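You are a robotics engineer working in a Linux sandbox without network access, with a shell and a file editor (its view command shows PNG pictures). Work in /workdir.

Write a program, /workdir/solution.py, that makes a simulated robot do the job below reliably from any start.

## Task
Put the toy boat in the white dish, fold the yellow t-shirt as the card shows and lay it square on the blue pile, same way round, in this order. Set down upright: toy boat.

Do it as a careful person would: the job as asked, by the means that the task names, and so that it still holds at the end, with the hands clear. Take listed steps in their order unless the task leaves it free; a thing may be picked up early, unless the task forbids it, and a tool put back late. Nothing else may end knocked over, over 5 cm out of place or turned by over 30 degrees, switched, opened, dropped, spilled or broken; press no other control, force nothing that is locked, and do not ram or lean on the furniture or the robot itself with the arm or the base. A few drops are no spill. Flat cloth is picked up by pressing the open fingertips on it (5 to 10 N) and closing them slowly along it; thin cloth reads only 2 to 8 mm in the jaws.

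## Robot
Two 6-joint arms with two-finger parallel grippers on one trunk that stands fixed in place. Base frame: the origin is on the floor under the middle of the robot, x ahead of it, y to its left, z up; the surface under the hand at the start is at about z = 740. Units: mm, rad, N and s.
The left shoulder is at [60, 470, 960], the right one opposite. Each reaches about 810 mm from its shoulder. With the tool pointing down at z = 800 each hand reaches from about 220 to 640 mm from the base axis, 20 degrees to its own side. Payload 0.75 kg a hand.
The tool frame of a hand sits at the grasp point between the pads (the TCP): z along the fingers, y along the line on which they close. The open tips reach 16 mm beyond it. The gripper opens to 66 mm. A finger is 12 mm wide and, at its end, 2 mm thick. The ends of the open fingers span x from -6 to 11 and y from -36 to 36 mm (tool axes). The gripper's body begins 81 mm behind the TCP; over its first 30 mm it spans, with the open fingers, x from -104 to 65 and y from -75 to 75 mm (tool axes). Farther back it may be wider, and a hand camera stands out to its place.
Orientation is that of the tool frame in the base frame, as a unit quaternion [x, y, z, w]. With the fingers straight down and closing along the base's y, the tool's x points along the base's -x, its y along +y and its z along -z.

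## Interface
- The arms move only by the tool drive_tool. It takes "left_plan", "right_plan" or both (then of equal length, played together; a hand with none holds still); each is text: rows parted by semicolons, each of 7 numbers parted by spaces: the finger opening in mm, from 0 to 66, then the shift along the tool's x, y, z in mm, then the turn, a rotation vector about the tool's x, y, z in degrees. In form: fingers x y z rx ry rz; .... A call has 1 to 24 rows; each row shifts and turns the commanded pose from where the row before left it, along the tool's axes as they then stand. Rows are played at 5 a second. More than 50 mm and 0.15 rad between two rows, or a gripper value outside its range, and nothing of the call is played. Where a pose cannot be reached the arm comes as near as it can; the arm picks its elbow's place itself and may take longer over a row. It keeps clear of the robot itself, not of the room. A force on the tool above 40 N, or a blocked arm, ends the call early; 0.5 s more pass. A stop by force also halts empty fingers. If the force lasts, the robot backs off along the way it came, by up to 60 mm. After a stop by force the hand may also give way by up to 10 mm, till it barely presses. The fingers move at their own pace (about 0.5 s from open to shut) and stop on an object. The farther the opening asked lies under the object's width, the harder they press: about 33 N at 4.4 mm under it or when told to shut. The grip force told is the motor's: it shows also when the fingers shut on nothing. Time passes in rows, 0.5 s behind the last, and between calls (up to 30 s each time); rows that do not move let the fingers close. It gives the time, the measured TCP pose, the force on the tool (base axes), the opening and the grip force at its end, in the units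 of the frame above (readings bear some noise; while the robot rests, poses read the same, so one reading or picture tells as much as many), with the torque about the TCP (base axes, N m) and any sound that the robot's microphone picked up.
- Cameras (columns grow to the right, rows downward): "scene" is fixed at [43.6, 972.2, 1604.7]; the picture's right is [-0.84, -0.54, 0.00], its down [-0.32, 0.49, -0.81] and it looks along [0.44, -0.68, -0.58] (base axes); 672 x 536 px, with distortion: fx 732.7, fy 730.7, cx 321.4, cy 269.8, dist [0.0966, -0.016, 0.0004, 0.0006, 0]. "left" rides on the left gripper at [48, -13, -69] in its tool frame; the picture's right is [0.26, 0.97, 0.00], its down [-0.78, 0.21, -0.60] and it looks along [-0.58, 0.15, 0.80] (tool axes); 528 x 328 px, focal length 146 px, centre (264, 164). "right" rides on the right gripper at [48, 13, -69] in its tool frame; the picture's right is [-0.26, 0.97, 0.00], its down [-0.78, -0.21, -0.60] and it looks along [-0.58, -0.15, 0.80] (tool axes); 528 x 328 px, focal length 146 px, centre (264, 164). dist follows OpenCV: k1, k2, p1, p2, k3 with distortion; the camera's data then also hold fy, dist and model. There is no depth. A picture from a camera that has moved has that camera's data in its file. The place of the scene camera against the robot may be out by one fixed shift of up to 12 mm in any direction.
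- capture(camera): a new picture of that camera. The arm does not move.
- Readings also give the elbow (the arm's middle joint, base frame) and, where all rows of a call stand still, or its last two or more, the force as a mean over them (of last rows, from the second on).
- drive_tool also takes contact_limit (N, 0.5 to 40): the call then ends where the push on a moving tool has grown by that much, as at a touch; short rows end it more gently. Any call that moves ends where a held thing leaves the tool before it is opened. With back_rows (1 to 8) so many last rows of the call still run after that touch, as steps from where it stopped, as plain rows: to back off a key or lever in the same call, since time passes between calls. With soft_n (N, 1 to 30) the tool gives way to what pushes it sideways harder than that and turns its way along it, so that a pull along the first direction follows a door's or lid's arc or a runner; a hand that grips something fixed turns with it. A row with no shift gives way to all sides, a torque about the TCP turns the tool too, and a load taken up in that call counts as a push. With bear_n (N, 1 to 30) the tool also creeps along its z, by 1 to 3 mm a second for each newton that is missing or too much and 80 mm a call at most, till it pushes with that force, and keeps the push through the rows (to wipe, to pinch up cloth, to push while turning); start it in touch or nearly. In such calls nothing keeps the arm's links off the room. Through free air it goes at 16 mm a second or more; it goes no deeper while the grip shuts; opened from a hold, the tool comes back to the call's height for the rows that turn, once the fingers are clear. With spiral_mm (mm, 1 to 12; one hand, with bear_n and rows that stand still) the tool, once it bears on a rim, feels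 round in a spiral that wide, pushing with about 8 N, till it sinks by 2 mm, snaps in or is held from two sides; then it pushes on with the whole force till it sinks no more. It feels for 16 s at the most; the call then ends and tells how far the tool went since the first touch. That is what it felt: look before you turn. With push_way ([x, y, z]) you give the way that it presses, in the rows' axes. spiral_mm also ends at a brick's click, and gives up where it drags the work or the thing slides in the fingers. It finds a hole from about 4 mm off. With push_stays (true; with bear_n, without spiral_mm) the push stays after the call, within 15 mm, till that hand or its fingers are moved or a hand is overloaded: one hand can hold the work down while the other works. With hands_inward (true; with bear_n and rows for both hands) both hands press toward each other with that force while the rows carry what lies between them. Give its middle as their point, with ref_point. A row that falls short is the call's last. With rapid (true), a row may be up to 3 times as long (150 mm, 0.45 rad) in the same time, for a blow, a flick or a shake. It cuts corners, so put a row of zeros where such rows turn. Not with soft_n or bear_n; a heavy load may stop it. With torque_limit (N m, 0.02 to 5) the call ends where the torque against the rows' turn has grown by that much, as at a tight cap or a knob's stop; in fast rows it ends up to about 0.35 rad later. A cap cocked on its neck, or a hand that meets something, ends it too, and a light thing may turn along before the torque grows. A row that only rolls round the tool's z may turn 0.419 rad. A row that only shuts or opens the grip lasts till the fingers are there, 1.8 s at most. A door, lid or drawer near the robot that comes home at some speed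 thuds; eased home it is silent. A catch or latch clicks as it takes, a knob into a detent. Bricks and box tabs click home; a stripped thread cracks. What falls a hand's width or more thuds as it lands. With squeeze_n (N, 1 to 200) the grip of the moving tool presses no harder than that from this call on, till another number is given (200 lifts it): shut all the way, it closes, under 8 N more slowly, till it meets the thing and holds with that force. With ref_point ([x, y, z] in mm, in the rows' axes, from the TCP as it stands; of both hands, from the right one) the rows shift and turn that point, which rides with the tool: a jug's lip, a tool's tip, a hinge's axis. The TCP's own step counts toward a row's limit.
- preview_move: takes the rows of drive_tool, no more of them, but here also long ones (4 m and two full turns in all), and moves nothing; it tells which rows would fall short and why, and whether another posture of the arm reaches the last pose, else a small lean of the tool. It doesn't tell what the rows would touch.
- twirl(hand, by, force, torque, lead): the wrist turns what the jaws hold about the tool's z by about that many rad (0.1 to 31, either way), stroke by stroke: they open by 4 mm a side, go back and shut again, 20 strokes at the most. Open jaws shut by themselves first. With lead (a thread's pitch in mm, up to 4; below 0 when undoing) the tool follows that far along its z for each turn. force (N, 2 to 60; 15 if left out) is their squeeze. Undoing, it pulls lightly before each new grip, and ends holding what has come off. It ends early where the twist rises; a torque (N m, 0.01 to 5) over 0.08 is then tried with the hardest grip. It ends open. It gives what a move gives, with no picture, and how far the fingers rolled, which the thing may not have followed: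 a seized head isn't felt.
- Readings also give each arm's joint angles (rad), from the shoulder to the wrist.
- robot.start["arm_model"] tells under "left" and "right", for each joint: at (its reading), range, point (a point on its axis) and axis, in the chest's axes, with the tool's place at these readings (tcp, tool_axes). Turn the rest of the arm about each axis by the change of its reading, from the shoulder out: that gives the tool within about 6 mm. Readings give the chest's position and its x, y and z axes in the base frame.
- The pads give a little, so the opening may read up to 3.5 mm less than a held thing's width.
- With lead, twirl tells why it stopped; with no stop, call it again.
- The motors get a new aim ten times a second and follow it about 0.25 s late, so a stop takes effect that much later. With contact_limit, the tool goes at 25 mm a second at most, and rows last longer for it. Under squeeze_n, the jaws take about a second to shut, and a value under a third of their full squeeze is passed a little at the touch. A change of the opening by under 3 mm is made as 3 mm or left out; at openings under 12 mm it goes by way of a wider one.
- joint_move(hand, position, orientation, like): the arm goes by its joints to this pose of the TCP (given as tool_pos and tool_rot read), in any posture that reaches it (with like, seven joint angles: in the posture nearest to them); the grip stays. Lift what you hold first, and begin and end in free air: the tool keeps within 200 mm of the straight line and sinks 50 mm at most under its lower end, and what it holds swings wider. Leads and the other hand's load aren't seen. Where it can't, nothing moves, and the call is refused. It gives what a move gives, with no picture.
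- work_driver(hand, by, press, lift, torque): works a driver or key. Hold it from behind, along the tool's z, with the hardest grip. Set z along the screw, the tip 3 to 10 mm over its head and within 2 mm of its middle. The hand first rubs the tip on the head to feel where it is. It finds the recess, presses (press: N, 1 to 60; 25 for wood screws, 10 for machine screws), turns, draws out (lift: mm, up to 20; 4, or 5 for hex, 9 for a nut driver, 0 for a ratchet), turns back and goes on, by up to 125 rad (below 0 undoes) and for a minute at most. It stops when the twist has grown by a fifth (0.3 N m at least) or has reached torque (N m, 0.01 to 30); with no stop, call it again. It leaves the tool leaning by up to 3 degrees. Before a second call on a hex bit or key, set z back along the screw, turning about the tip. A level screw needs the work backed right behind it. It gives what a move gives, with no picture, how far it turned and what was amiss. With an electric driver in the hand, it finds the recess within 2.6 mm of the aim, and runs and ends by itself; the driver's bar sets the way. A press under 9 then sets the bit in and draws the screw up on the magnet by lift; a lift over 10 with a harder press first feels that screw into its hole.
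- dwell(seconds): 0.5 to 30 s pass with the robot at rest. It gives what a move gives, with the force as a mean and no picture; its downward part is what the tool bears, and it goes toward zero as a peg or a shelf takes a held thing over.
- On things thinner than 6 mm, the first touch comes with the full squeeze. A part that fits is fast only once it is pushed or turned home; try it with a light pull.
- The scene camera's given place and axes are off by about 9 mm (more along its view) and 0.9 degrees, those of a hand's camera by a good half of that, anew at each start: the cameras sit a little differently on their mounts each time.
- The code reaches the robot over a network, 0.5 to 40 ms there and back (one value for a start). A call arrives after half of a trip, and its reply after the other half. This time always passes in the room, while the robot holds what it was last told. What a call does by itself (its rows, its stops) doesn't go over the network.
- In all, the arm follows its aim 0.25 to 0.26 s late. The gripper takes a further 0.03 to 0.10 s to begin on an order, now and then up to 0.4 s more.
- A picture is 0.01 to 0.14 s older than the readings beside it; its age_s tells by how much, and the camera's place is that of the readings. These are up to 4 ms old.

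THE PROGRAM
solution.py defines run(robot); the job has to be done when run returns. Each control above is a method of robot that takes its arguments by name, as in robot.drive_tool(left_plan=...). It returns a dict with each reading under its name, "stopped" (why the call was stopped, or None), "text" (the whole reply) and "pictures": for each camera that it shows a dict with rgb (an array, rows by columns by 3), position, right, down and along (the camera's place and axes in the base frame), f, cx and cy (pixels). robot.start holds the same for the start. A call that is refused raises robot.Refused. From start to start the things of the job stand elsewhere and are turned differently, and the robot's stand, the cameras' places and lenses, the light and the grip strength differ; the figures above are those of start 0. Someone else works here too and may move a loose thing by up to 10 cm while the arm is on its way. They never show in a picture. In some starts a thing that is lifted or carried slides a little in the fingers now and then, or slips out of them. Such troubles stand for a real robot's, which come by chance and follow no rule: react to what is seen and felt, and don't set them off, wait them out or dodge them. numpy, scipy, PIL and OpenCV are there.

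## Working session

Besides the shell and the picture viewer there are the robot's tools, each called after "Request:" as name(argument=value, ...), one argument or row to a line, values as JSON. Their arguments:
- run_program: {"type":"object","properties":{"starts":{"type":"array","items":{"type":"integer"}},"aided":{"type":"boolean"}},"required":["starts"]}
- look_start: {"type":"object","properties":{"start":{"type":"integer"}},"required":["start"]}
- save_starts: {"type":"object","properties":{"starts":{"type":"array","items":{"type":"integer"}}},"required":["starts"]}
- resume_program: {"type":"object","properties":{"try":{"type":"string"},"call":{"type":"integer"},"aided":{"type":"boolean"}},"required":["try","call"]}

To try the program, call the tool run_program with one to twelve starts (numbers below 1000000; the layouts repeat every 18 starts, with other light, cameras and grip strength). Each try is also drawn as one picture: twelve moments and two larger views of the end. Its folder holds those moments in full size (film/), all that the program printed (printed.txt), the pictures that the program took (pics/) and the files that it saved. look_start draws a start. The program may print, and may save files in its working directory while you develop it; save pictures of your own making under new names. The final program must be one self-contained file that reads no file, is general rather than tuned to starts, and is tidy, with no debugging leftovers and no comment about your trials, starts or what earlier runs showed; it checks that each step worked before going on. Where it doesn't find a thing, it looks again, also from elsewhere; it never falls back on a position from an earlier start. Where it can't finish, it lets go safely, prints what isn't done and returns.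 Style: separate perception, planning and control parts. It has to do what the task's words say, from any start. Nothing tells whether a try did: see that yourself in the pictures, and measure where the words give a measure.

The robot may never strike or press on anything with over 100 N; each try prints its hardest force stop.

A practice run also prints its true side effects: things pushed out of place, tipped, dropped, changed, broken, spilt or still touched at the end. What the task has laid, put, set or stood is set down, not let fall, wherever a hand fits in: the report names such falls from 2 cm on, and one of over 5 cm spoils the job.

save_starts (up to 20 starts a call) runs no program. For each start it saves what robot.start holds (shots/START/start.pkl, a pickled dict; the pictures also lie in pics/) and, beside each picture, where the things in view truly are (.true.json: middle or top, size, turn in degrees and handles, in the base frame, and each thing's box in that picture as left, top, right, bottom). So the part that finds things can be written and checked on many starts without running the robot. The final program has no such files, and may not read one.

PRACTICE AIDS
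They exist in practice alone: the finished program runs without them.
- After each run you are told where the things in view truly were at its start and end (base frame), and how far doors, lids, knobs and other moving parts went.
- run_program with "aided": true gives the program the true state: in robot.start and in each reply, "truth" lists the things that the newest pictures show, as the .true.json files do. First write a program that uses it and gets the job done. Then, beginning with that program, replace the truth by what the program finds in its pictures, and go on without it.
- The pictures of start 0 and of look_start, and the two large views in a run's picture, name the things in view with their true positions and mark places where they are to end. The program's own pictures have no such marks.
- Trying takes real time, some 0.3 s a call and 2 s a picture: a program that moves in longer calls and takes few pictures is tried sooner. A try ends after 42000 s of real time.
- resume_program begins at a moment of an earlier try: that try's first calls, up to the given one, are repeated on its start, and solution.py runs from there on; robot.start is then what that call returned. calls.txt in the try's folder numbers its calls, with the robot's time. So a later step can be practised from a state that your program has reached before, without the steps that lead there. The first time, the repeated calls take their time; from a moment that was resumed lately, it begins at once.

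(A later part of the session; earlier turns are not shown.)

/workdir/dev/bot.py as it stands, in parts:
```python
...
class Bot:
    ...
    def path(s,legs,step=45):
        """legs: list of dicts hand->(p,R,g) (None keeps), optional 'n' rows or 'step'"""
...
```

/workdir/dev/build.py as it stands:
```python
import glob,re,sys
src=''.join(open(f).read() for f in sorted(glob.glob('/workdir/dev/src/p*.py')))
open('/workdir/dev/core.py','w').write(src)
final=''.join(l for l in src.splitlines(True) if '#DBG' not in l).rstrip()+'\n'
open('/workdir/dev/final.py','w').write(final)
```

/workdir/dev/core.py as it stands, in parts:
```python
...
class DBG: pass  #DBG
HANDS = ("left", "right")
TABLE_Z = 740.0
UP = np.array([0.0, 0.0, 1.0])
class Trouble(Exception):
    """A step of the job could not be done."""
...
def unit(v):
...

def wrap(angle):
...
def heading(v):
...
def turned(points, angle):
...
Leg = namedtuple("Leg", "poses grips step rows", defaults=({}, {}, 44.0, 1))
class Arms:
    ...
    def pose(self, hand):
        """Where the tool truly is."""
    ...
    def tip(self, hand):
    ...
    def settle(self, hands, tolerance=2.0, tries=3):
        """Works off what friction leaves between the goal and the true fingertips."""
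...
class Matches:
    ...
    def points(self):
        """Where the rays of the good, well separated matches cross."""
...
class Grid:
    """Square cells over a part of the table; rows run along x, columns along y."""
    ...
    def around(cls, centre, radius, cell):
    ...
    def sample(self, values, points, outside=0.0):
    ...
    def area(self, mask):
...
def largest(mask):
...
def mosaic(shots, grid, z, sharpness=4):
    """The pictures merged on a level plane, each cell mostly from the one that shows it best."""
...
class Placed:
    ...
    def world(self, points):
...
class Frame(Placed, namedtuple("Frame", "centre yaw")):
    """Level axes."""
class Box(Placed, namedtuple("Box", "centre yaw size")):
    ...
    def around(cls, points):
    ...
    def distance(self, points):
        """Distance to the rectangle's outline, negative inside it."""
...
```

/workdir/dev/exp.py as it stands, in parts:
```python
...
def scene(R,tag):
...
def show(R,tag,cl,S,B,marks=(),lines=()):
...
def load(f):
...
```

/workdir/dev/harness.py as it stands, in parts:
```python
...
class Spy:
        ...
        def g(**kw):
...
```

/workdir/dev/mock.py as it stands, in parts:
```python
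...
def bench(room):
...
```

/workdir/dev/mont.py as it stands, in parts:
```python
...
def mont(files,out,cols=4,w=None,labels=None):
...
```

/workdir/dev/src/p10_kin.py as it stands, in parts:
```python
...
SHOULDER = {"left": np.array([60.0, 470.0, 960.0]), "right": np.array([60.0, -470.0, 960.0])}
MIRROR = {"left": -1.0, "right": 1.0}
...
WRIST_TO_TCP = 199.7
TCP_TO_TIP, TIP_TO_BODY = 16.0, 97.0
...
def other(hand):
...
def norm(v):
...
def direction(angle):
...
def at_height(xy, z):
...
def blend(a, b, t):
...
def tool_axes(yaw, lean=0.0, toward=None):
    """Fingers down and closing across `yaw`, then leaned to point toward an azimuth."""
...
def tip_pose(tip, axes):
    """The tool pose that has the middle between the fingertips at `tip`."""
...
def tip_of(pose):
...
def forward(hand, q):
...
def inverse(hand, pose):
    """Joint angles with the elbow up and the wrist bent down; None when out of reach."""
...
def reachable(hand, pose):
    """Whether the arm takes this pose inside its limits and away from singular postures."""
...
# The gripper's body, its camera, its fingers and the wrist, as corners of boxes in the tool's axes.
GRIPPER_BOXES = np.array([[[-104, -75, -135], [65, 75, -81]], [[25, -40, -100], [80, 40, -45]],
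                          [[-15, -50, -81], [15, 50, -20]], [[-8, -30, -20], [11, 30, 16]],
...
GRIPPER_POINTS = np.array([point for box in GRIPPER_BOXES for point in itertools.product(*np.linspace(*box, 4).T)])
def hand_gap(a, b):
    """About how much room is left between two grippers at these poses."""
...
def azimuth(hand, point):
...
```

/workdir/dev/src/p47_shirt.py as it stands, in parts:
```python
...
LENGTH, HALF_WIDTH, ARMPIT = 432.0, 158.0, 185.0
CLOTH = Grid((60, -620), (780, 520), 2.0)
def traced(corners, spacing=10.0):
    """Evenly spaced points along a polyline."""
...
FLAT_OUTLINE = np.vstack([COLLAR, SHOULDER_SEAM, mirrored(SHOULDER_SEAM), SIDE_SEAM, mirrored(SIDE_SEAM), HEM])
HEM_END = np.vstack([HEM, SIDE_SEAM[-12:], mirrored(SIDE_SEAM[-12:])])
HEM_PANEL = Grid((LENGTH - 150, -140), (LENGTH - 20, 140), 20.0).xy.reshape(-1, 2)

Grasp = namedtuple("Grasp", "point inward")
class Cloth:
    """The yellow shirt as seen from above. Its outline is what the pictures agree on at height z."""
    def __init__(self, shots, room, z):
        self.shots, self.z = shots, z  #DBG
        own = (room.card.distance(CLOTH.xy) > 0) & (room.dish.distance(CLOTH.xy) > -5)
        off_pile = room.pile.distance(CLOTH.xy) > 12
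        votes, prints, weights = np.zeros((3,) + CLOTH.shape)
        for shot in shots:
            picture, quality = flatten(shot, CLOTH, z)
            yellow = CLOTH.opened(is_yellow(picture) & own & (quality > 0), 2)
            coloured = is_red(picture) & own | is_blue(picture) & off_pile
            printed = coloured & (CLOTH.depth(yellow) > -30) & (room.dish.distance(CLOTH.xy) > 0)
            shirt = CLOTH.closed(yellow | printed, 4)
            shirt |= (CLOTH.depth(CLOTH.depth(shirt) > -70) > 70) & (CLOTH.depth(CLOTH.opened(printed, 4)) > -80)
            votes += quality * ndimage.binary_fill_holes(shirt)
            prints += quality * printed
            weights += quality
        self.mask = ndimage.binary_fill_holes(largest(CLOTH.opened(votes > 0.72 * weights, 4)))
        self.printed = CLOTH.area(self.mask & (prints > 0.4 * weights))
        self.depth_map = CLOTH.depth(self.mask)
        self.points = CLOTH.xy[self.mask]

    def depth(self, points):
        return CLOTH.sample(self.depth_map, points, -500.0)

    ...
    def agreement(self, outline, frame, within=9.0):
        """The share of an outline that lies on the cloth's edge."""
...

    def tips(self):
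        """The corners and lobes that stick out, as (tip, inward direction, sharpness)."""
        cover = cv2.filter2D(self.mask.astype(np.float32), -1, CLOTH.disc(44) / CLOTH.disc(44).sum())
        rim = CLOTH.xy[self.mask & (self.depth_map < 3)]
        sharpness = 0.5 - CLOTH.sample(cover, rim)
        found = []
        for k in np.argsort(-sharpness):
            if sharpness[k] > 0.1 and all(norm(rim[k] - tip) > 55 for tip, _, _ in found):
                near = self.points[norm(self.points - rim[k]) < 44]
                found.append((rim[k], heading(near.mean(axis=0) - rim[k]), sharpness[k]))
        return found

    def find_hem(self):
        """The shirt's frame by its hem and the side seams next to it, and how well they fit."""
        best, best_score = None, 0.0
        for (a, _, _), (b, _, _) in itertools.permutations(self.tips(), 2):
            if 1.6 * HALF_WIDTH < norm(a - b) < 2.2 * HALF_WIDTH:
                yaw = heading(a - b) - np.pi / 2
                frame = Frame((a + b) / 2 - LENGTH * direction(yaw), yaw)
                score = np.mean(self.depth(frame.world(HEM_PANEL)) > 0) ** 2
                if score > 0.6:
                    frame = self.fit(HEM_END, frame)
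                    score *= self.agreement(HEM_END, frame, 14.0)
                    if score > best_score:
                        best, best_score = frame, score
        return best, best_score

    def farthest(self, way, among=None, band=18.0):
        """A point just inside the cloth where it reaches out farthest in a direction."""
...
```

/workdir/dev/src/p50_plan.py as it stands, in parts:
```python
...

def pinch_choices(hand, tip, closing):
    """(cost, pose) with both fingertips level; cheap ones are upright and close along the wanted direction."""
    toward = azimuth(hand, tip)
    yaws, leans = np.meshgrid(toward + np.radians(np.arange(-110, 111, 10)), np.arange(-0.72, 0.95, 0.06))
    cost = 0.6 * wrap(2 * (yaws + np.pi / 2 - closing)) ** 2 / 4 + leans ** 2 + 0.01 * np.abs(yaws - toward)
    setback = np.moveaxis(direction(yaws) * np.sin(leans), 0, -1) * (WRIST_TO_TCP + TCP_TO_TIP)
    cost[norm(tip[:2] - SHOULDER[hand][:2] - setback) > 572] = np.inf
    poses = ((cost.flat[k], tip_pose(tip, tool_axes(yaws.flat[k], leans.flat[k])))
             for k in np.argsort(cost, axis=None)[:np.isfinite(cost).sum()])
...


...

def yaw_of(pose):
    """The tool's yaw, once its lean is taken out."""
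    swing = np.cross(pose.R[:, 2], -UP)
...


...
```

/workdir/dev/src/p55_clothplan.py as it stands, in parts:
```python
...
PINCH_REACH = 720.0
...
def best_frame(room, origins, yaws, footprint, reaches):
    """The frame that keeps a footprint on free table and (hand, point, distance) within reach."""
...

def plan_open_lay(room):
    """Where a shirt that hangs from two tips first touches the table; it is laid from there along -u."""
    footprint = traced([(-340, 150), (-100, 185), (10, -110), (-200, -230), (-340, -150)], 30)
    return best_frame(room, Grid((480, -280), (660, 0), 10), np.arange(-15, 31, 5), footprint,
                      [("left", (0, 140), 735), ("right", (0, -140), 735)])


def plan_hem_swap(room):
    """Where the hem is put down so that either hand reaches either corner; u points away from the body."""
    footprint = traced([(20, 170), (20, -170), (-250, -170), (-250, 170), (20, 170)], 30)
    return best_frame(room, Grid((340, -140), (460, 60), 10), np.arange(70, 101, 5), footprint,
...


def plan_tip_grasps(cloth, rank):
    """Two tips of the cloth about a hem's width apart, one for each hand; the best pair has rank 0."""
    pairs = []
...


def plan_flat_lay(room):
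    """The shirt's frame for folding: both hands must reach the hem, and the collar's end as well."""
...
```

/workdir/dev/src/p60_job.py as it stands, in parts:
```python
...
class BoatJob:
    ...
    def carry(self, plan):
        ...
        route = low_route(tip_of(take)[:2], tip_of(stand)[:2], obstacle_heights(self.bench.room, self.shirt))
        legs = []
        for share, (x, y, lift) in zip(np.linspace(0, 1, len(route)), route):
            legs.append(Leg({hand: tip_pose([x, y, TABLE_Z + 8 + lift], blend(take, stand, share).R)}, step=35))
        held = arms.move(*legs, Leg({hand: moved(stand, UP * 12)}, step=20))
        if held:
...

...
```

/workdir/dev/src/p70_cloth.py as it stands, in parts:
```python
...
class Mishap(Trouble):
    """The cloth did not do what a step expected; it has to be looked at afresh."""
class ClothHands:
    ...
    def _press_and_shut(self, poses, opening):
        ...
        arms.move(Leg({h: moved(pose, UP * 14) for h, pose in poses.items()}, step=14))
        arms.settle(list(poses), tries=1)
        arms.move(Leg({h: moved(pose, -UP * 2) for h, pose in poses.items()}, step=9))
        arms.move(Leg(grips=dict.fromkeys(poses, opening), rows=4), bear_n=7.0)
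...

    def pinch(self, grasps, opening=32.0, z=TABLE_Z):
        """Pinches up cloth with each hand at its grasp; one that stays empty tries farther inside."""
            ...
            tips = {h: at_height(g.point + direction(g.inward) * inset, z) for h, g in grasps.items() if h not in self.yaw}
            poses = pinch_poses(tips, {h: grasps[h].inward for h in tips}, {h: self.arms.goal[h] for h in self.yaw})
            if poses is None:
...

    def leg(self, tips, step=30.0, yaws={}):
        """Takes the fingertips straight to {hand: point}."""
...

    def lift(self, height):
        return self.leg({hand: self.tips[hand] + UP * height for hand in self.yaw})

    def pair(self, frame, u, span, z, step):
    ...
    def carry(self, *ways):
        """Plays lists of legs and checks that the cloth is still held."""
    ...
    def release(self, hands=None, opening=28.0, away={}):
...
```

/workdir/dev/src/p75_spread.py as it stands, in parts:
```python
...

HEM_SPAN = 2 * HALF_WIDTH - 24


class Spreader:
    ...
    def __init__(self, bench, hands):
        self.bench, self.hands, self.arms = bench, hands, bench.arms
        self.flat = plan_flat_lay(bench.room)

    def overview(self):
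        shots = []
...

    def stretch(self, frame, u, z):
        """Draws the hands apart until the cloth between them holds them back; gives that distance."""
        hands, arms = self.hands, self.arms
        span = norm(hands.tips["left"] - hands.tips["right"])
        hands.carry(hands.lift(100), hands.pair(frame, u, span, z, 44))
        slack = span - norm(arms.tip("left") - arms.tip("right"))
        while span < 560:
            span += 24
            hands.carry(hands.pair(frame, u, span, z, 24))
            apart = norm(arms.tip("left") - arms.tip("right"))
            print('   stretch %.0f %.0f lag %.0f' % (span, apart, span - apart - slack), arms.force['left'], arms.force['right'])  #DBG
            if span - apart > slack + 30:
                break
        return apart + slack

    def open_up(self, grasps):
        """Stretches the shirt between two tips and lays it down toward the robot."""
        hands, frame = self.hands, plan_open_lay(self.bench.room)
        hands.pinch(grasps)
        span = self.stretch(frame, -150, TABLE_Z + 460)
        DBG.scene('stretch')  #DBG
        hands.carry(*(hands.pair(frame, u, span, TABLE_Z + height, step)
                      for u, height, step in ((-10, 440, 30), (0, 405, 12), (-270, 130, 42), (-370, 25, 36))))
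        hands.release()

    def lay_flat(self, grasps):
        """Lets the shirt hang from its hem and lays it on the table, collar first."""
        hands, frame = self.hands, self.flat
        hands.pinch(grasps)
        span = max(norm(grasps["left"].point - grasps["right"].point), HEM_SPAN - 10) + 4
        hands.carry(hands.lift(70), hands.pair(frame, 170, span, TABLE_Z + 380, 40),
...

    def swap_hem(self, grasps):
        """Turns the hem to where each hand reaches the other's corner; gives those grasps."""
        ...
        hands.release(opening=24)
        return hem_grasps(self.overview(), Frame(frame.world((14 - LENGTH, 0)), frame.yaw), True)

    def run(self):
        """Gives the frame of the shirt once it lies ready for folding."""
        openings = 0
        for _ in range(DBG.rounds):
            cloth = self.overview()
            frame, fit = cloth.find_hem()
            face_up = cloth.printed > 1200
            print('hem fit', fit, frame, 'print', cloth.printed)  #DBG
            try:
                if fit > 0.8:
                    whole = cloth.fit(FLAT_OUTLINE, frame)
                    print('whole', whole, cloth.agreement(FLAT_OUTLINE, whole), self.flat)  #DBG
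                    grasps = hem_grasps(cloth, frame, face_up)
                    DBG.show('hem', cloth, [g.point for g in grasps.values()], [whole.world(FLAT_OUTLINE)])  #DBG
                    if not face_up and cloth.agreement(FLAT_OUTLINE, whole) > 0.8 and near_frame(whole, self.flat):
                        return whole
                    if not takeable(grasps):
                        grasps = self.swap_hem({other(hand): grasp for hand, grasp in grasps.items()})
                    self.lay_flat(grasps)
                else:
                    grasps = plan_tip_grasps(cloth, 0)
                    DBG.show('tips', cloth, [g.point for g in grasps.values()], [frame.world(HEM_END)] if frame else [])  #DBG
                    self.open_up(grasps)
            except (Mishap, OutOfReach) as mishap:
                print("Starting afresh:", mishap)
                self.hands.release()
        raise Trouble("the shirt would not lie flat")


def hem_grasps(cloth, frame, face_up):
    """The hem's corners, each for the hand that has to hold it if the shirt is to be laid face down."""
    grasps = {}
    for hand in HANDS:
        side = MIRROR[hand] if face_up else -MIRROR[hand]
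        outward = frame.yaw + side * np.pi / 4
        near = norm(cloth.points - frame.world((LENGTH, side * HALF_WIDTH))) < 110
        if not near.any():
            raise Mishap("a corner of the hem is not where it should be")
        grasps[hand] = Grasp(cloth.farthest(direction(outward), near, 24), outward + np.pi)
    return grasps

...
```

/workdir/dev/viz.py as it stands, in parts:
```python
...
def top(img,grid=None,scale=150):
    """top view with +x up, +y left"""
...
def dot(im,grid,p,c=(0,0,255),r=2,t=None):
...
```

View /tmp/m.png

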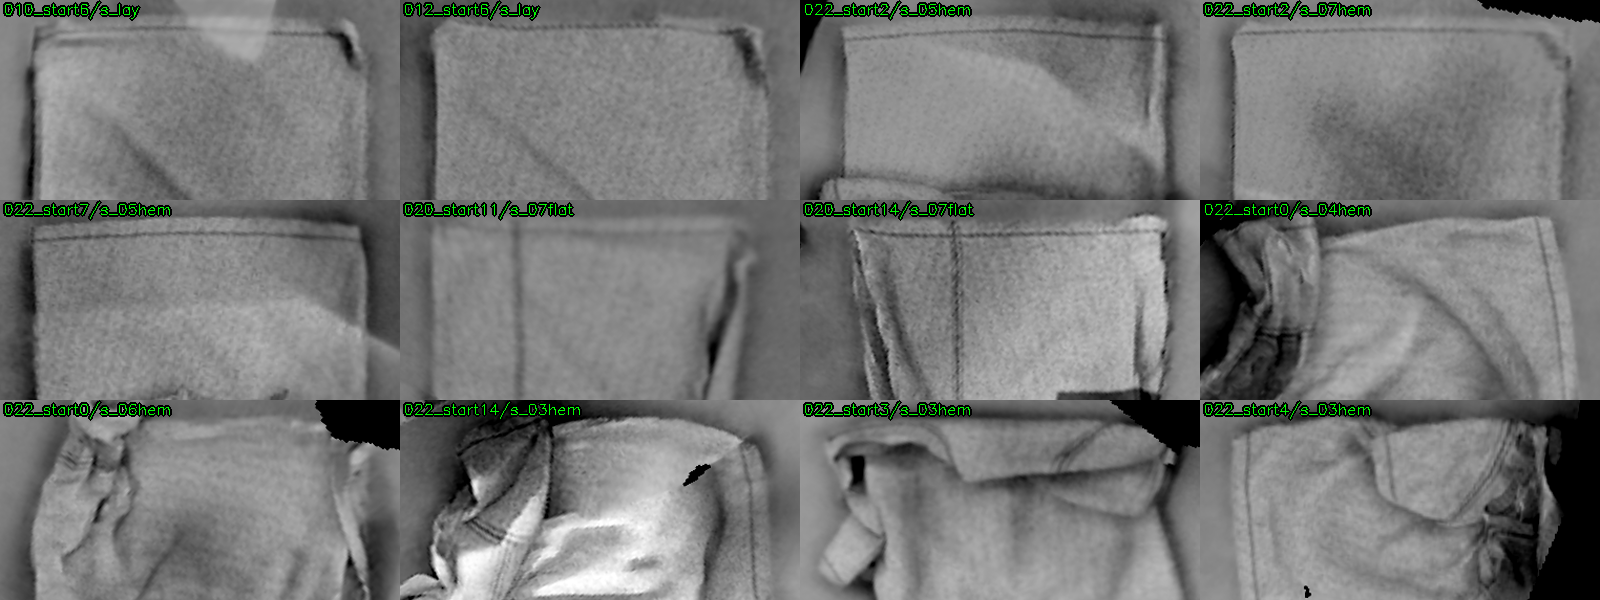

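```bash
cd /workdir/dev; python3 - <<'E'
import re
p='src/p47_shirt.py'; s=open(p).read()
s=s.replace('''        self.points = CLOTH.xy[self.mask]

''','''        self.points = CLOTH.xy[self.mask]
        self.shade = np.log(np.maximum(mosaic(shots, CLOTH, z)[0][..., :2].mean(axis=2), 0.02))

''',1)
s=s.replace('''    def tips(self):''','''    def creasing(self, points):
        """How strongly folds show in the shading at these points; about 0.04 for smooth cloth."""
        relief = cv2.GaussianBlur(self.shade, None, 1.0) - cv2.GaussianBlur(self.shade, None, 4.0)
        return np.percentile(np.abs(CLOTH.sample(relief, points)), 97)

    def outline(self):
        """Points round the cloth, 4 mm apart and anticlockwise, and the inward normal at each."""
        cells = max(cv2.findContours(self.mask.astype(np.uint8), cv2.RETR_EXTERNAL, cv2.CHAIN_APPROX_NONE)[0], key=len)
        ring = CLOTH.xy[cells[:, 0, 1], cells[:, 0, 0]]
        ring = ndimage.gaussian_filter1d(traced(np.vstack([ring, ring[:1]]), 4.0)[:-1], 2.0, axis=0, mode="wrap")
        return ring, turned(unit(np.roll(ring, -2, axis=0) - np.roll(ring, 2, axis=0)), np.pi / 2)

    def stitched_edge(self):
        """The longest stretch of the outline that has a hem's stitching beside it, as a range of its points."""
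        ring, inward = self.outline()
        shade = CLOTH.sample(self.shade, ring[:, None] + inward[:, None] * np.arange(1.0, 27.0)[:, None])
        line = np.minimum(shade[:, :-10], shade[:, 10:]) - shade[:, 5:-5]
        line = ndimage.median_filter(ndimage.uniform_filter1d(line, 5, axis=0, mode="wrap").max(axis=1), 9, mode="wrap")
        self.line = line  #DBG
        bend = np.abs(wrap(np.roll(heading(inward.T), 4) - np.roll(heading(inward.T), -4)))
        stitched = (line > 0.022) & (bend < 0.6)
        start = np.argmin(stitched)
        return (start + np.flatnonzero(largest(np.roll(stitched, -start)))) % len(ring)

    def tips(self):''',1)
s=s.replace('''Grid((LENGTH - 150, -140), (LENGTH - 20, 140), 20.0)''','''Grid((LENGTH - 130, -130), (LENGTH - 34, 130), 4.0)''')
s=s.replace('''                    score *= self.agreement(HEM_END, frame, 14.0)
''','''                    score *= self.agreement(HEM_END, frame, 14.0) * min(0.06 / self.creasing(frame.world(HEM_PANEL)), 1)
''')
open(p,'w').write(s)
E
python3 build.py; cat > t12.py <<'E'
import sys,glob; sys.path.insert(0,'/workdir/dev')
from exp import *
from mont import mont
ims=[];names=[]
for a in sys.argv[2:]:
  for f in sorted(glob.glob('/workdir/runs/'+a+'.pkl')):
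    n=f.split('runs/')[1][:-4]
    S,t,room=load(n); cl=Cloth(S,room,745); fr,fit=cl.find_hem(); run=cl.stitched_edge(); ring,inw=cl.outline()
    G=Grid.around(cl.points.mean(0),280,1.4); m,q=mosaic(S,G,745); im=top(m,scale=170)
    for i,p in enumerate(t['own_corners']): dot(im,G,p,t=str(i))
    for p,l in zip(ring,cl.line): dot(im,G,p,(0,150,0) if l<0.022 else (255,0,255) if l<0.04 else (0,0,255),1)
    for p in (ring+inw*25)[run]: dot(im,G,p,(255,0,0),1)
    ims.append(im); names.append(n[:3]+n[9:]+' %.2f %d'%(fit,len(run)*4))
mont(ims,'/tmp/m.png',int(sys.argv[1]),330,names)
E
python3 t12.py 6 '010_start6/s_lay' '022_start*/s_0[4-9]*' '022_start[34]/s_03*' '022_start2/s_03*' '022_start14/s_03*' '020_*/s_07flat'
```

```text
(no output)
```

View /tmp/m.png

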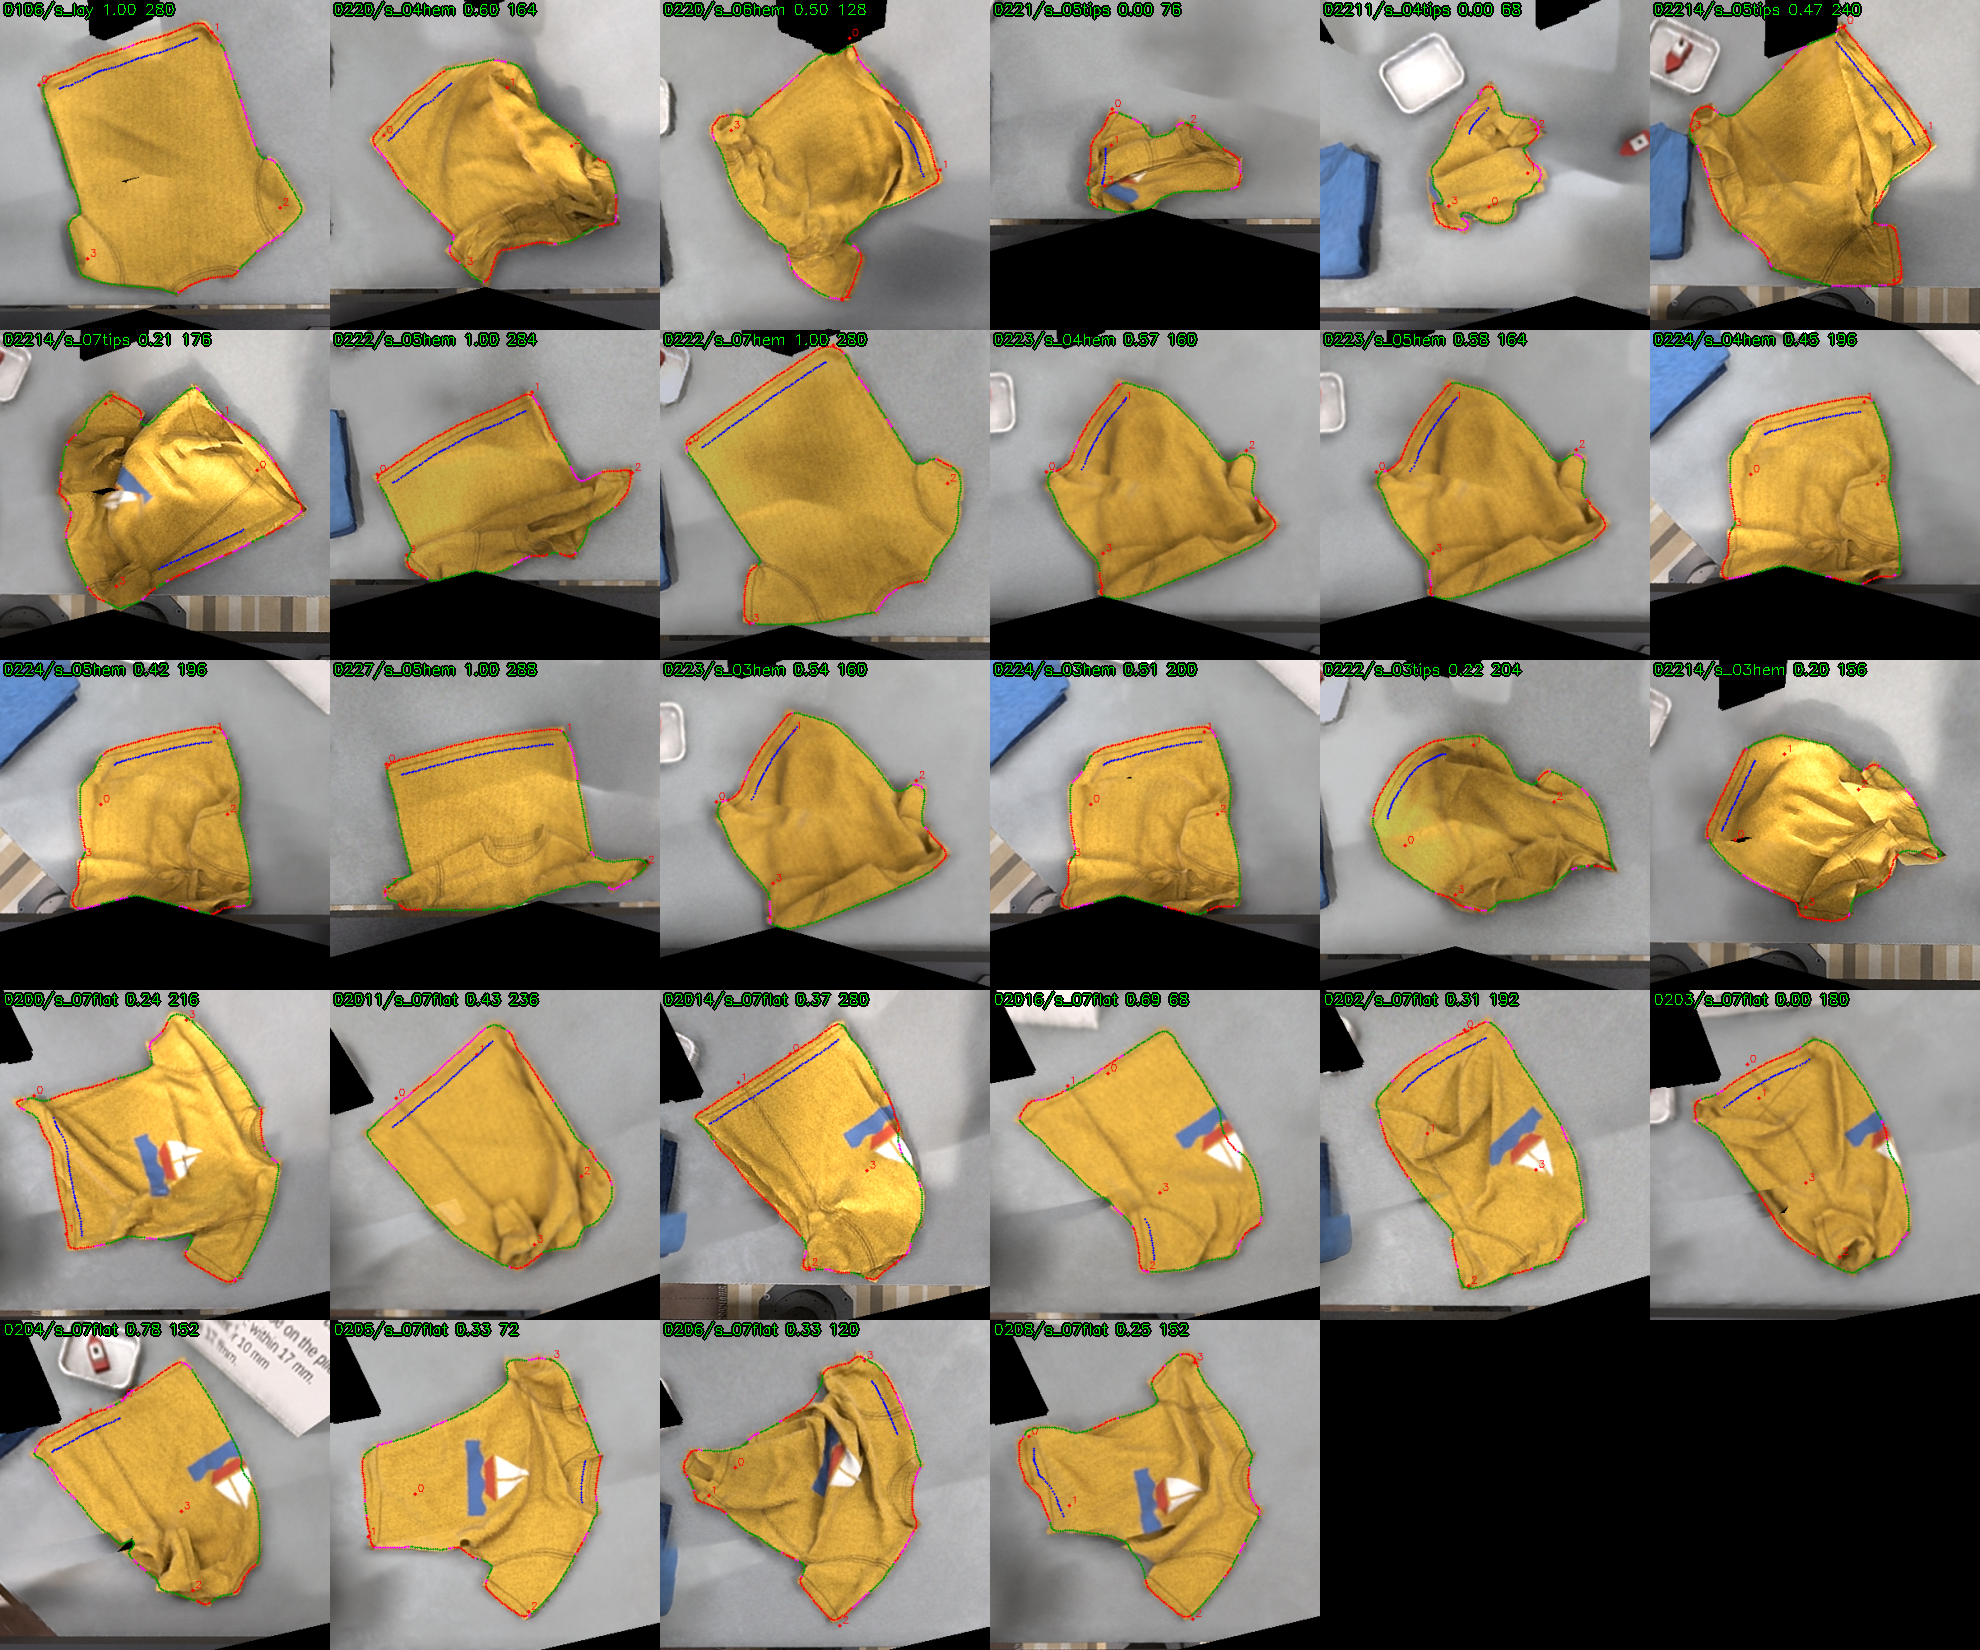

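```bash
cd /workdir/dev; python3 - <<'E'
def sub(p,*pairs):
    s=open(p).read()
    for a,b in zip(pairs[::2],pairs[1::2]):
        assert a in s,(p,a[:60]); s=s.replace(a,b,1)
    open(p,'w').write(s)
open('ed.py','w').write('''def sub(p,*pairs):
    p='/workdir/dev/src/'+p; s=open(p).read()
    for a,b in zip(pairs[::2],pairs[1::2]):
        assert a in s,(p,a[:60]); s=s.replace(a,b,1)
    open(p,'w').write(s)
def between(p,a,b,new):
    p='/workdir/dev/src/'+p; s=open(p).read(); i=s.index(a); j=s.index(b,i) if b else len(s)
    open(p,'w').write(s[:i]+new+s[j:])
''')
E
python3 - <<'E'
import sys; sys.path.insert(0,'/workdir/dev')
from ed import *
sub('p10_kin.py','[[25, -40, -100], [80, 40, -45]]','[[28, -34, -95], [70, 34, -55]]')
sub('p47_shirt.py','''as a range of its points."""''','''as points."""''',
'''        return (start + np.flatnonzero(largest(np.roll(stitched, -start)))) % len(ring)''',
'''        return np.roll(ring, -start, axis=0)[largest(np.roll(stitched, -start))]''',
'''        self.line = line  #DBG
''','')
between('p50_plan.py','def pinch_choices','def yaw_of','''def clear_of_things(pose, room):
    """Whether the gripper's body stays above the pile, the dish and the table, and off the card."""
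    points = pose.p + GRIPPER_POINTS[GRIPPER_POINTS[:, 2] < -50] @ pose.R.T
    floor = np.select([room.card.distance(points) < 0, room.pile.distance(points) < 15, room.dish.distance(points) < 10],
                      [TABLE_Z + 280, room.pile_z + 15, TABLE_Z + 45], TABLE_Z - 10)
    return bool(np.all(points[:, 2] > floor))


def pinch_choices(room, hand, tip, closing):
    """(cost, pose) with both fingertips level; cheap ones are upright and close along the wanted direction."""
    toward = azimuth(hand, tip)
    yaws, leans = np.meshgrid(toward + np.radians(np.arange(-110, 111, 10)), np.arange(-0.6, 0.95, 0.06))
    cost = 0.6 * wrap(2 * (yaws + np.pi / 2 - closing)) ** 2 / 4 + leans ** 2 + 0.01 * np.abs(yaws - toward)
    setback = np.moveaxis(direction(yaws) * np.sin(leans), 0, -1) * (WRIST_TO_TCP + TCP_TO_TIP)
    cost[norm(tip[:2] - SHOULDER[hand][:2] - setback) > 572] = np.inf
    poses = ((cost.flat[k], tip_pose(tip, tool_axes(yaws.flat[k], leans.flat[k])))
             for k in np.argsort(cost, axis=None)[:np.isfinite(cost).sum()])
    return list(itertools.islice((c for c in poses if reachable(hand, c[1]) and clear_of_things(c[1], room)), 120))


def pinch_poses(room, tips, closings, holding={}):
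    """Poses for one or two hands that pinch, clear of each other and of a hand that is holding; or None."""
    choices = {hand: pinch_choices(room, hand, tips[hand], closings[hand]) for hand in tips}
    choices.update({hand: [(0.0, pose)] for hand, pose in holding.items()})
    for choice in sorted(itertools.product(*choices.values()), key=lambda pair: sum(c[0] for c in pair))[:3000]:
        poses = [pose for _, pose in choice]
        if len(poses) == 1 or hand_gap(*poses) > 28:
            return dict(zip(tips, poses))
    return None


def off_the_things(room, grasp):
    """The grasp moved into the cloth as far as it takes for the fingers to miss the pile and the dish."""
    for inset in np.arange(0.0, 61.0, 5.0):
        point = grasp.point + direction(grasp.inward) * inset
        if room.pile.distance(point) > 36 and room.dish.distance(point) > 24 and point[0] > 212:
            return grasp._replace(point=point)
    return None


''')
between('p55_clothplan.py','def plan_open_lay','def plan_hem_swap','''def plan_open_lay(room):
    """Where a shirt that hangs from two tips first touches the table; it is laid from there along -u."""
    footprint = traced([(-350, 250), (-290, 250), (-240, 175), (-90, 175), (-90, -175), (-240, -175),
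                        (-290, -250), (-350, -250)], 30)
    return best_frame(room, Grid((480, -340), (660, 0), 10), np.arange(-15, 31, 5), footprint,
                      [("left", (0, 200), 735), ("right", (0, -200), 735),
                       ("left", (-110, 150), 690), ("right", (-110, -150), 690)])


''')
between('p55_clothplan.py','def plan_tip_grasps','def plan_flat_lay','''def plan_sleeve_grasps(cloth, room, tried):
    """The two tips of the cloth that are likeliest its sleeves: sharp, far apart and away from the hem.

    A heap's longest lobe is rather the collar. Pairs of points in `tried` come last.
    """
    tips, hem = cloth.tips(), cloth.stitched_edge()
    worth = np.array([400 * sharpness for _, _, sharpness in tips])
    points = np.array([tip for tip, _, _ in tips]).reshape(-1, 2)
    if len(hem) >= 30:
        worth -= 200 * (norm(points[:, None] - hem).min(axis=1) < 70)
    elif len(tips) > 2 and CLOTH.area(cloth.mask) < 45000:
        worth[np.argmax(norm(points - cloth.points.mean(axis=0)) + worth)] -= 120

    def score(pair):
        ends = points[list(pair)]
        repeats = sum(norm(ends[:, None] - earlier).min(axis=0).max() < 55 for earlier in tried)
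        return worth[list(pair)].sum() + norm(ends[0] - ends[1]) - 300 * repeats + 0.1 * (ends[0, 1] - ends[1, 1])

    for pair in sorted(itertools.permutations(range(len(tips)), 2), key=score, reverse=True):
        grasps = {hand: off_the_things(room, Grasp(points[k] + direction(tips[k][1]) * 16, tips[k][1]))
                  for hand, k in zip(HANDS, pair)}
        if None not in grasps.values() and takeable(grasps):
            return grasps
    return None


def takeable(grasps):
    """Whether both hands reach their grasps without crossing."""
    apart = grasps["left"].point - grasps["right"].point
    return (all(norm(grasp.point - SHOULDER[hand][:2]) < PINCH_REACH for hand, grasp in grasps.items())
            and apart[1] > -80 and norm(apart) > 140)


''')
sub('p70_cloth.py','poses = pinch_poses(tips,','poses = pinch_poses(self.bench.room, tips,',
'''        arms.settle(list(poses), tries=1)
''','''        if any(arms.tip(hand)[2] > tip_of(pose)[2] + 30 for hand, pose in poses.items()):
            raise Mishap("something is in the fingers' way")
        arms.settle(list(poses), tries=1)
''',
'''    def lift(self, height):
        return self.leg({hand: self.tips[hand] + UP * height for hand in self.yaw})
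''','''    def lift(self, height, span=0.0):
        """Raises the hands as they stand, and draws two of them at least `span` apart."""
        middle = np.mean([self.tips[hand] for hand in self.yaw], axis=0)
        for hand in self.yaw:
            out = self.tips[hand] - middle
            self.tips[hand] = self.tips[hand] + UP * height + unit(out) * max(span / 2 - norm(out), 0)
        return [Leg({hand: tip_pose(self.tips[hand], self.arms.goal[hand].R) for hand in self.yaw}, step=30)]
''')
between('p75_spread.py','    def stretch','    def lay_flat','''    def stretch(self, frame, u, z):
        """Draws the hands apart until the cloth between them holds them back; gives that distance."""
        hands, arms = self.hands, self.arms
        lift = hands.lift(100, FREE_SPAN)
        span = norm(hands.tips["left"] - hands.tips["right"])
        hands.carry(lift, hands.pair(frame, u, span, z, 44))
        while span < 560 and span - norm(arms.tip("left") - arms.tip("right")) < 42:
            span += 30
            hands.carry(hands.pair(frame, u, span, z, 30))
            print('   stretch %.0f %.0f' % (span, norm(arms.tip("left") - arms.tip("right"))))  #DBG
        return norm(arms.tip("left") - arms.tip("right"))

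    def open_up(self, cloth):
        """Stretches the shirt between its likely sleeves and lays it down toward the robot."""
        hands, frame = self.hands, plan_open_lay(self.bench.room)
        grasps = plan_sleeve_grasps(cloth, self.bench.room, self.tried)
        if grasps is None:
            raise Trouble("the shirt is out of reach")
        DBG.show('tips', cloth, [g.point for g in grasps.values()], [cloth.stitched_edge()])  #DBG
        self.tried.append([grasp.point for grasp in grasps.values()])
        hands.pinch(grasps)
        span = self.stretch(frame, -150, TABLE_Z + 460)
        DBG.scene('stretch')  #DBG
        hands.carry(*(hands.pair(frame, u, max(span - slack, FREE_SPAN), TABLE_Z + height, step)
                      for u, height, slack, step in ((-10, 440, 0, 30), (0, 405, 0, 12), (-270, 130, 0, 42), (-350, 40, 30, 36))))
        self.wide = span > 430 and not self.wide
        self.tried = [] if self.wide else [[tip[:2] for tip in hands.tips.values()]]
        hands.release()

''')
sub('p75_spread.py','HEM_SPAN = 2 * HALF_WIDTH - 24','HEM_SPAN = 2 * HALF_WIDTH - 24\nFREE_SPAN = 272.0',
'''        self.flat = plan_flat_lay(bench.room)
''','''        self.flat = plan_flat_lay(bench.room)
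        self.tried, self.wide = [], False
''')
between('p75_spread.py','    def run(self)',None,'''    def run(self):
        """Gives the frame of the shirt once it lies ready for folding."""
        hangs = 0
        for _ in range(ROUNDS):
            cloth = self.overview()
            frame, fit = cloth.find_hem()
            face_up = cloth.printed > 1200
            print('hem fit %.2f' % fit, frame, 'print', cloth.printed)  #DBG
            if fit > 0.85 and not face_up:
                whole = cloth.fit(FLAT_OUTLINE, frame)
                print('whole', whole, cloth.agreement(FLAT_OUTLINE, whole), self.flat)  #DBG
                if cloth.agreement(FLAT_OUTLINE, whole) > 0.8 and near_frame(whole, self.flat):
                    DBG.show('flat', cloth, [], [whole.world(FLAT_OUTLINE)])  #DBG
                    return whole
            try:
                if fit > 0.85 and hangs < 2:
                    hangs += 1
                    grasps = hem_grasps(cloth, self.bench.room, frame, face_up)
                    DBG.show('hem', cloth, [g.point for g in grasps.values()], [frame.world(HEM_END)])  #DBG
                    if not takeable(grasps):
                        grasps = self.swap_hem({other(hand): grasp for hand, grasp in grasps.items()})
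                    self.lay_flat(grasps)
                else:
                    hangs = 0
                    self.open_up(cloth)
            except (Mishap, OutOfReach) as mishap:
                print("Starting afresh:", mishap)
                self.hands.release()
        raise Trouble("the shirt would not lie flat")


ROUNDS = 10


def hem_grasps(cloth, room, frame, face_up):
    """The hem's corners, each for the hand that has to hold it if the shirt is to be laid face down."""
    grasps = {}
    for hand in HANDS:
        side = MIRROR[hand] if face_up else -MIRROR[hand]
        outward = frame.yaw + side * np.pi / 4
        near = norm(cloth.points - frame.world((LENGTH, side * HALF_WIDTH))) < 110
        if near.any():
            grasps[hand] = off_the_things(room, Grasp(cloth.farthest(direction(outward), near, 24), outward + np.pi))
        if grasps.get(hand) is None:
            raise Mishap("a corner of the hem can't be taken")
    return grasps


def near_frame(frame, wanted):
    ends = [(0, 0), (LENGTH, 0)]
    return norm(frame.world(ends) - wanted.world(ends)).max() < 55


''')
sub('p75_spread.py','hem_grasps(self.overview(), Frame(','hem_grasps(self.overview(), self.bench.room, Frame(')
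sub('p60_job.py','''        legs = []
        for share, (x, y, lift) in zip(np.linspace(0, 1, len(route)), route):
            legs.append(Leg({hand: tip_pose([x, y, TABLE_Z + 8 + lift], blend(take, stand, share).R)}, step=35))
''','''        legs = [Leg({hand: tip_pose([x, y, TABLE_Z + 8 + lift], forward(hand, joints).R)}, step=35)
                for joints, (x, y, lift) in zip(np.linspace(inverse(hand, take), inverse(hand, stand), len(route)), route)]
''')
E
python3 build.py; cat > t13.py <<'E'
import sys,glob; sys.path.insert(0,'/workdir/dev')
from exp import *
for a in sys.argv[1:]:
  for f in sorted(glob.glob('/workdir/runs/'+a+'.pkl')):
    n=f.split('runs/')[1][:-4]
    S,t,room=load(n); cl=Cloth(S,room,745); t0=time.time(); g=plan_sleeve_grasps(cl,room,[])
    K=np.array(t['own_corners']+[t['neck']])[:,:2]
    if g is None: print(n,None); continue
    P=pinch_poses(room,{h:at_height(g[h].point,740) for h in g},{h:g[h].inward for h in g})
    print(n,int(CLOTH.area(cl.mask)),len(cl.stitched_edge()),[('0123n'[norm(K-x.point).argmin()],int(norm(K-x.point).min())) for x in g.values()],P and [round(float(np.arccos(-p.R[2,2])),2) for p in P.values()],'%.1f'%(time.time()-t0))
E
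ls ../runs/020_start0; python3 t13.py '022_*/s_*tips' '022_start[034]/s_0[34]hem' '020_*/s_01*'
```

```text
bench.pkl
calls.log
calls.txt
film
film.png
m_01heap.png
m_03long.png
m_05side.png
m_07flat.png
out.txt
pics
printed.txt
s_01heap.pkl
s_03long.pkl
s_05side.pkl
s_07flat.pkl
solution.py
survey.pkl
texts.log
v_02hang.png
v_04stretch.png
v_06hem.png
022_start0/s_01tips 27120 5 [('3', 31), ('2', 6)] None 0.6
022_start0/s_02tips 27016 7 [('3', 19), ('2', 14)] [0.0, 0.0] 0.1
022_start1/s_01tips 26460 13 [('3', 32), ('2', 9)] [0.0, 0.18] 0.4
022_start1/s_02tips 27060 8 [('3', 35), ('2', 9)] [0.0, 0.12] 0.4
022_start1/s_03tips 27400 10 [('3', 21), ('2', 7)] [0.0, 0.06] 0.1
022_start1/s_05tips 30488 19 [('3', 19), ('2', 11)] [0.6, 0.0] 0.2
022_start11/s_01tips 27584 6 [('3', 32), ('2', 11)] [0.18, 0.0] 0.8
022_start11/s_02tips 28092 9 [('3', 32), ('2', 11)] [0.36, 0.06] 0.6
022_start11/s_03tips 28884 16 [('3', 32), ('2', 14)] [0.36, 0.18] 0.7
022_start11/s_04tips 29652 17 [('3', 34), ('2', 8)] [0.36, 0.12] 0.3
022_start14/s_01tips 27632 38 [('0', 32), ('n', 20)] [0.3, 0.24] 0.1
022_start14/s_05tips 111728 60 [('3', 33), ('2', 7)] None 0.1
022_start14/s_07tips 100004 44 [('n', 51), ('0', 88)] [0.42, 0.0] 0.1
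022_start2/s_01tips 26552 27 [('3', 28), ('2', 11)] None 0.8
022_start2/s_03tips 82168 51 [('3', 58), ('n', 45)] [0.6, 0.0] 0.1
022_start3/s_01tips 26428 21 [('3', 40), ('2', 7)] [0.24, 0.0] 0.5
022_start4/s_01tips 27540 16 [('3', 31), ('2', 11)] [0.24, 0.66] 0.1
022_start7/s_01tips 27264 12 [('3', 28), ('2', 16)] [0.18, 0.0] 0.2
022_start7/s_02tips 28552 5 [('3', 22), ('2', 9)] [0.0, 0.06] 0.1
022_start7/s_03tips 28888 5 [('3', 21), ('2', 7)] [0.0, 0.06] 0.1
022_start0/s_04hem 91736 41 [('3', 27), ('1', 26)] [0.78, 0.06] 0.1
022_start3/s_03hem 87044 40 [('3', 57), ('2', 22)] [0.84, 0.0] 0.1
022_start3/s_04hem 86876 40 [('3', 59), ('2', 22)] None 0.1
022_start4/s_03hem 77632 50 [('3', 56), ('n', 23)] [0.66, 0.66] 0.1
022_start4/s_04hem 77640 49 [('3', 57), ('n', 24)] [0.66, 0.66] 0.1
020_start0/s_01heap 27232 8 [('3', 34), ('2', 27)] [0.3, 0.0] 0.8
020_start1/s_01heap 26704 15 [('3', 24), ('2', 12)] [0.0, 0.0] 0.1
020_start11/s_01heap 28692 4 [('3', 22), ('n', 10)] [0.0, 0.6] 0.1
020_start14/s_01heap 22240 8 [('3', 39), ('n', 18)] [0.0, 0.0] 0.1
020_start16/s_01heap 28904 7 [('3', 38), ('2', 33)] [0.18, 0.0] 0.2
020_start2/s_01heap 23400 8 [('3', 30), ('2', 30)] [0.0, 0.24] 0.5
020_start3/s_01heap 24076 8 [('3', 39), ('n', 16)] [0.3, 0.0] 0.1
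020_start4/s_01heap 23344 5 [('3', 33), ('n', 14)] [0.0, 0.0] 0.1
020_start5/s_01heap 25304 10 [('3', 32), ('2', 22)] [0.06, 0.3] 0.7
020_start6/s_01heap 21708 4 [('3', 22), ('2', 58)] [0.0, 0.24] 0.6
020_start7/s_01heap 28924 9 [('3', 30), ('2', 42)] [0.24, 0.0] 0.4
020_start8/s_01heap 31216 6 [('3', 80), ('2', 18)] [0.0, 0.36] 0.3
```

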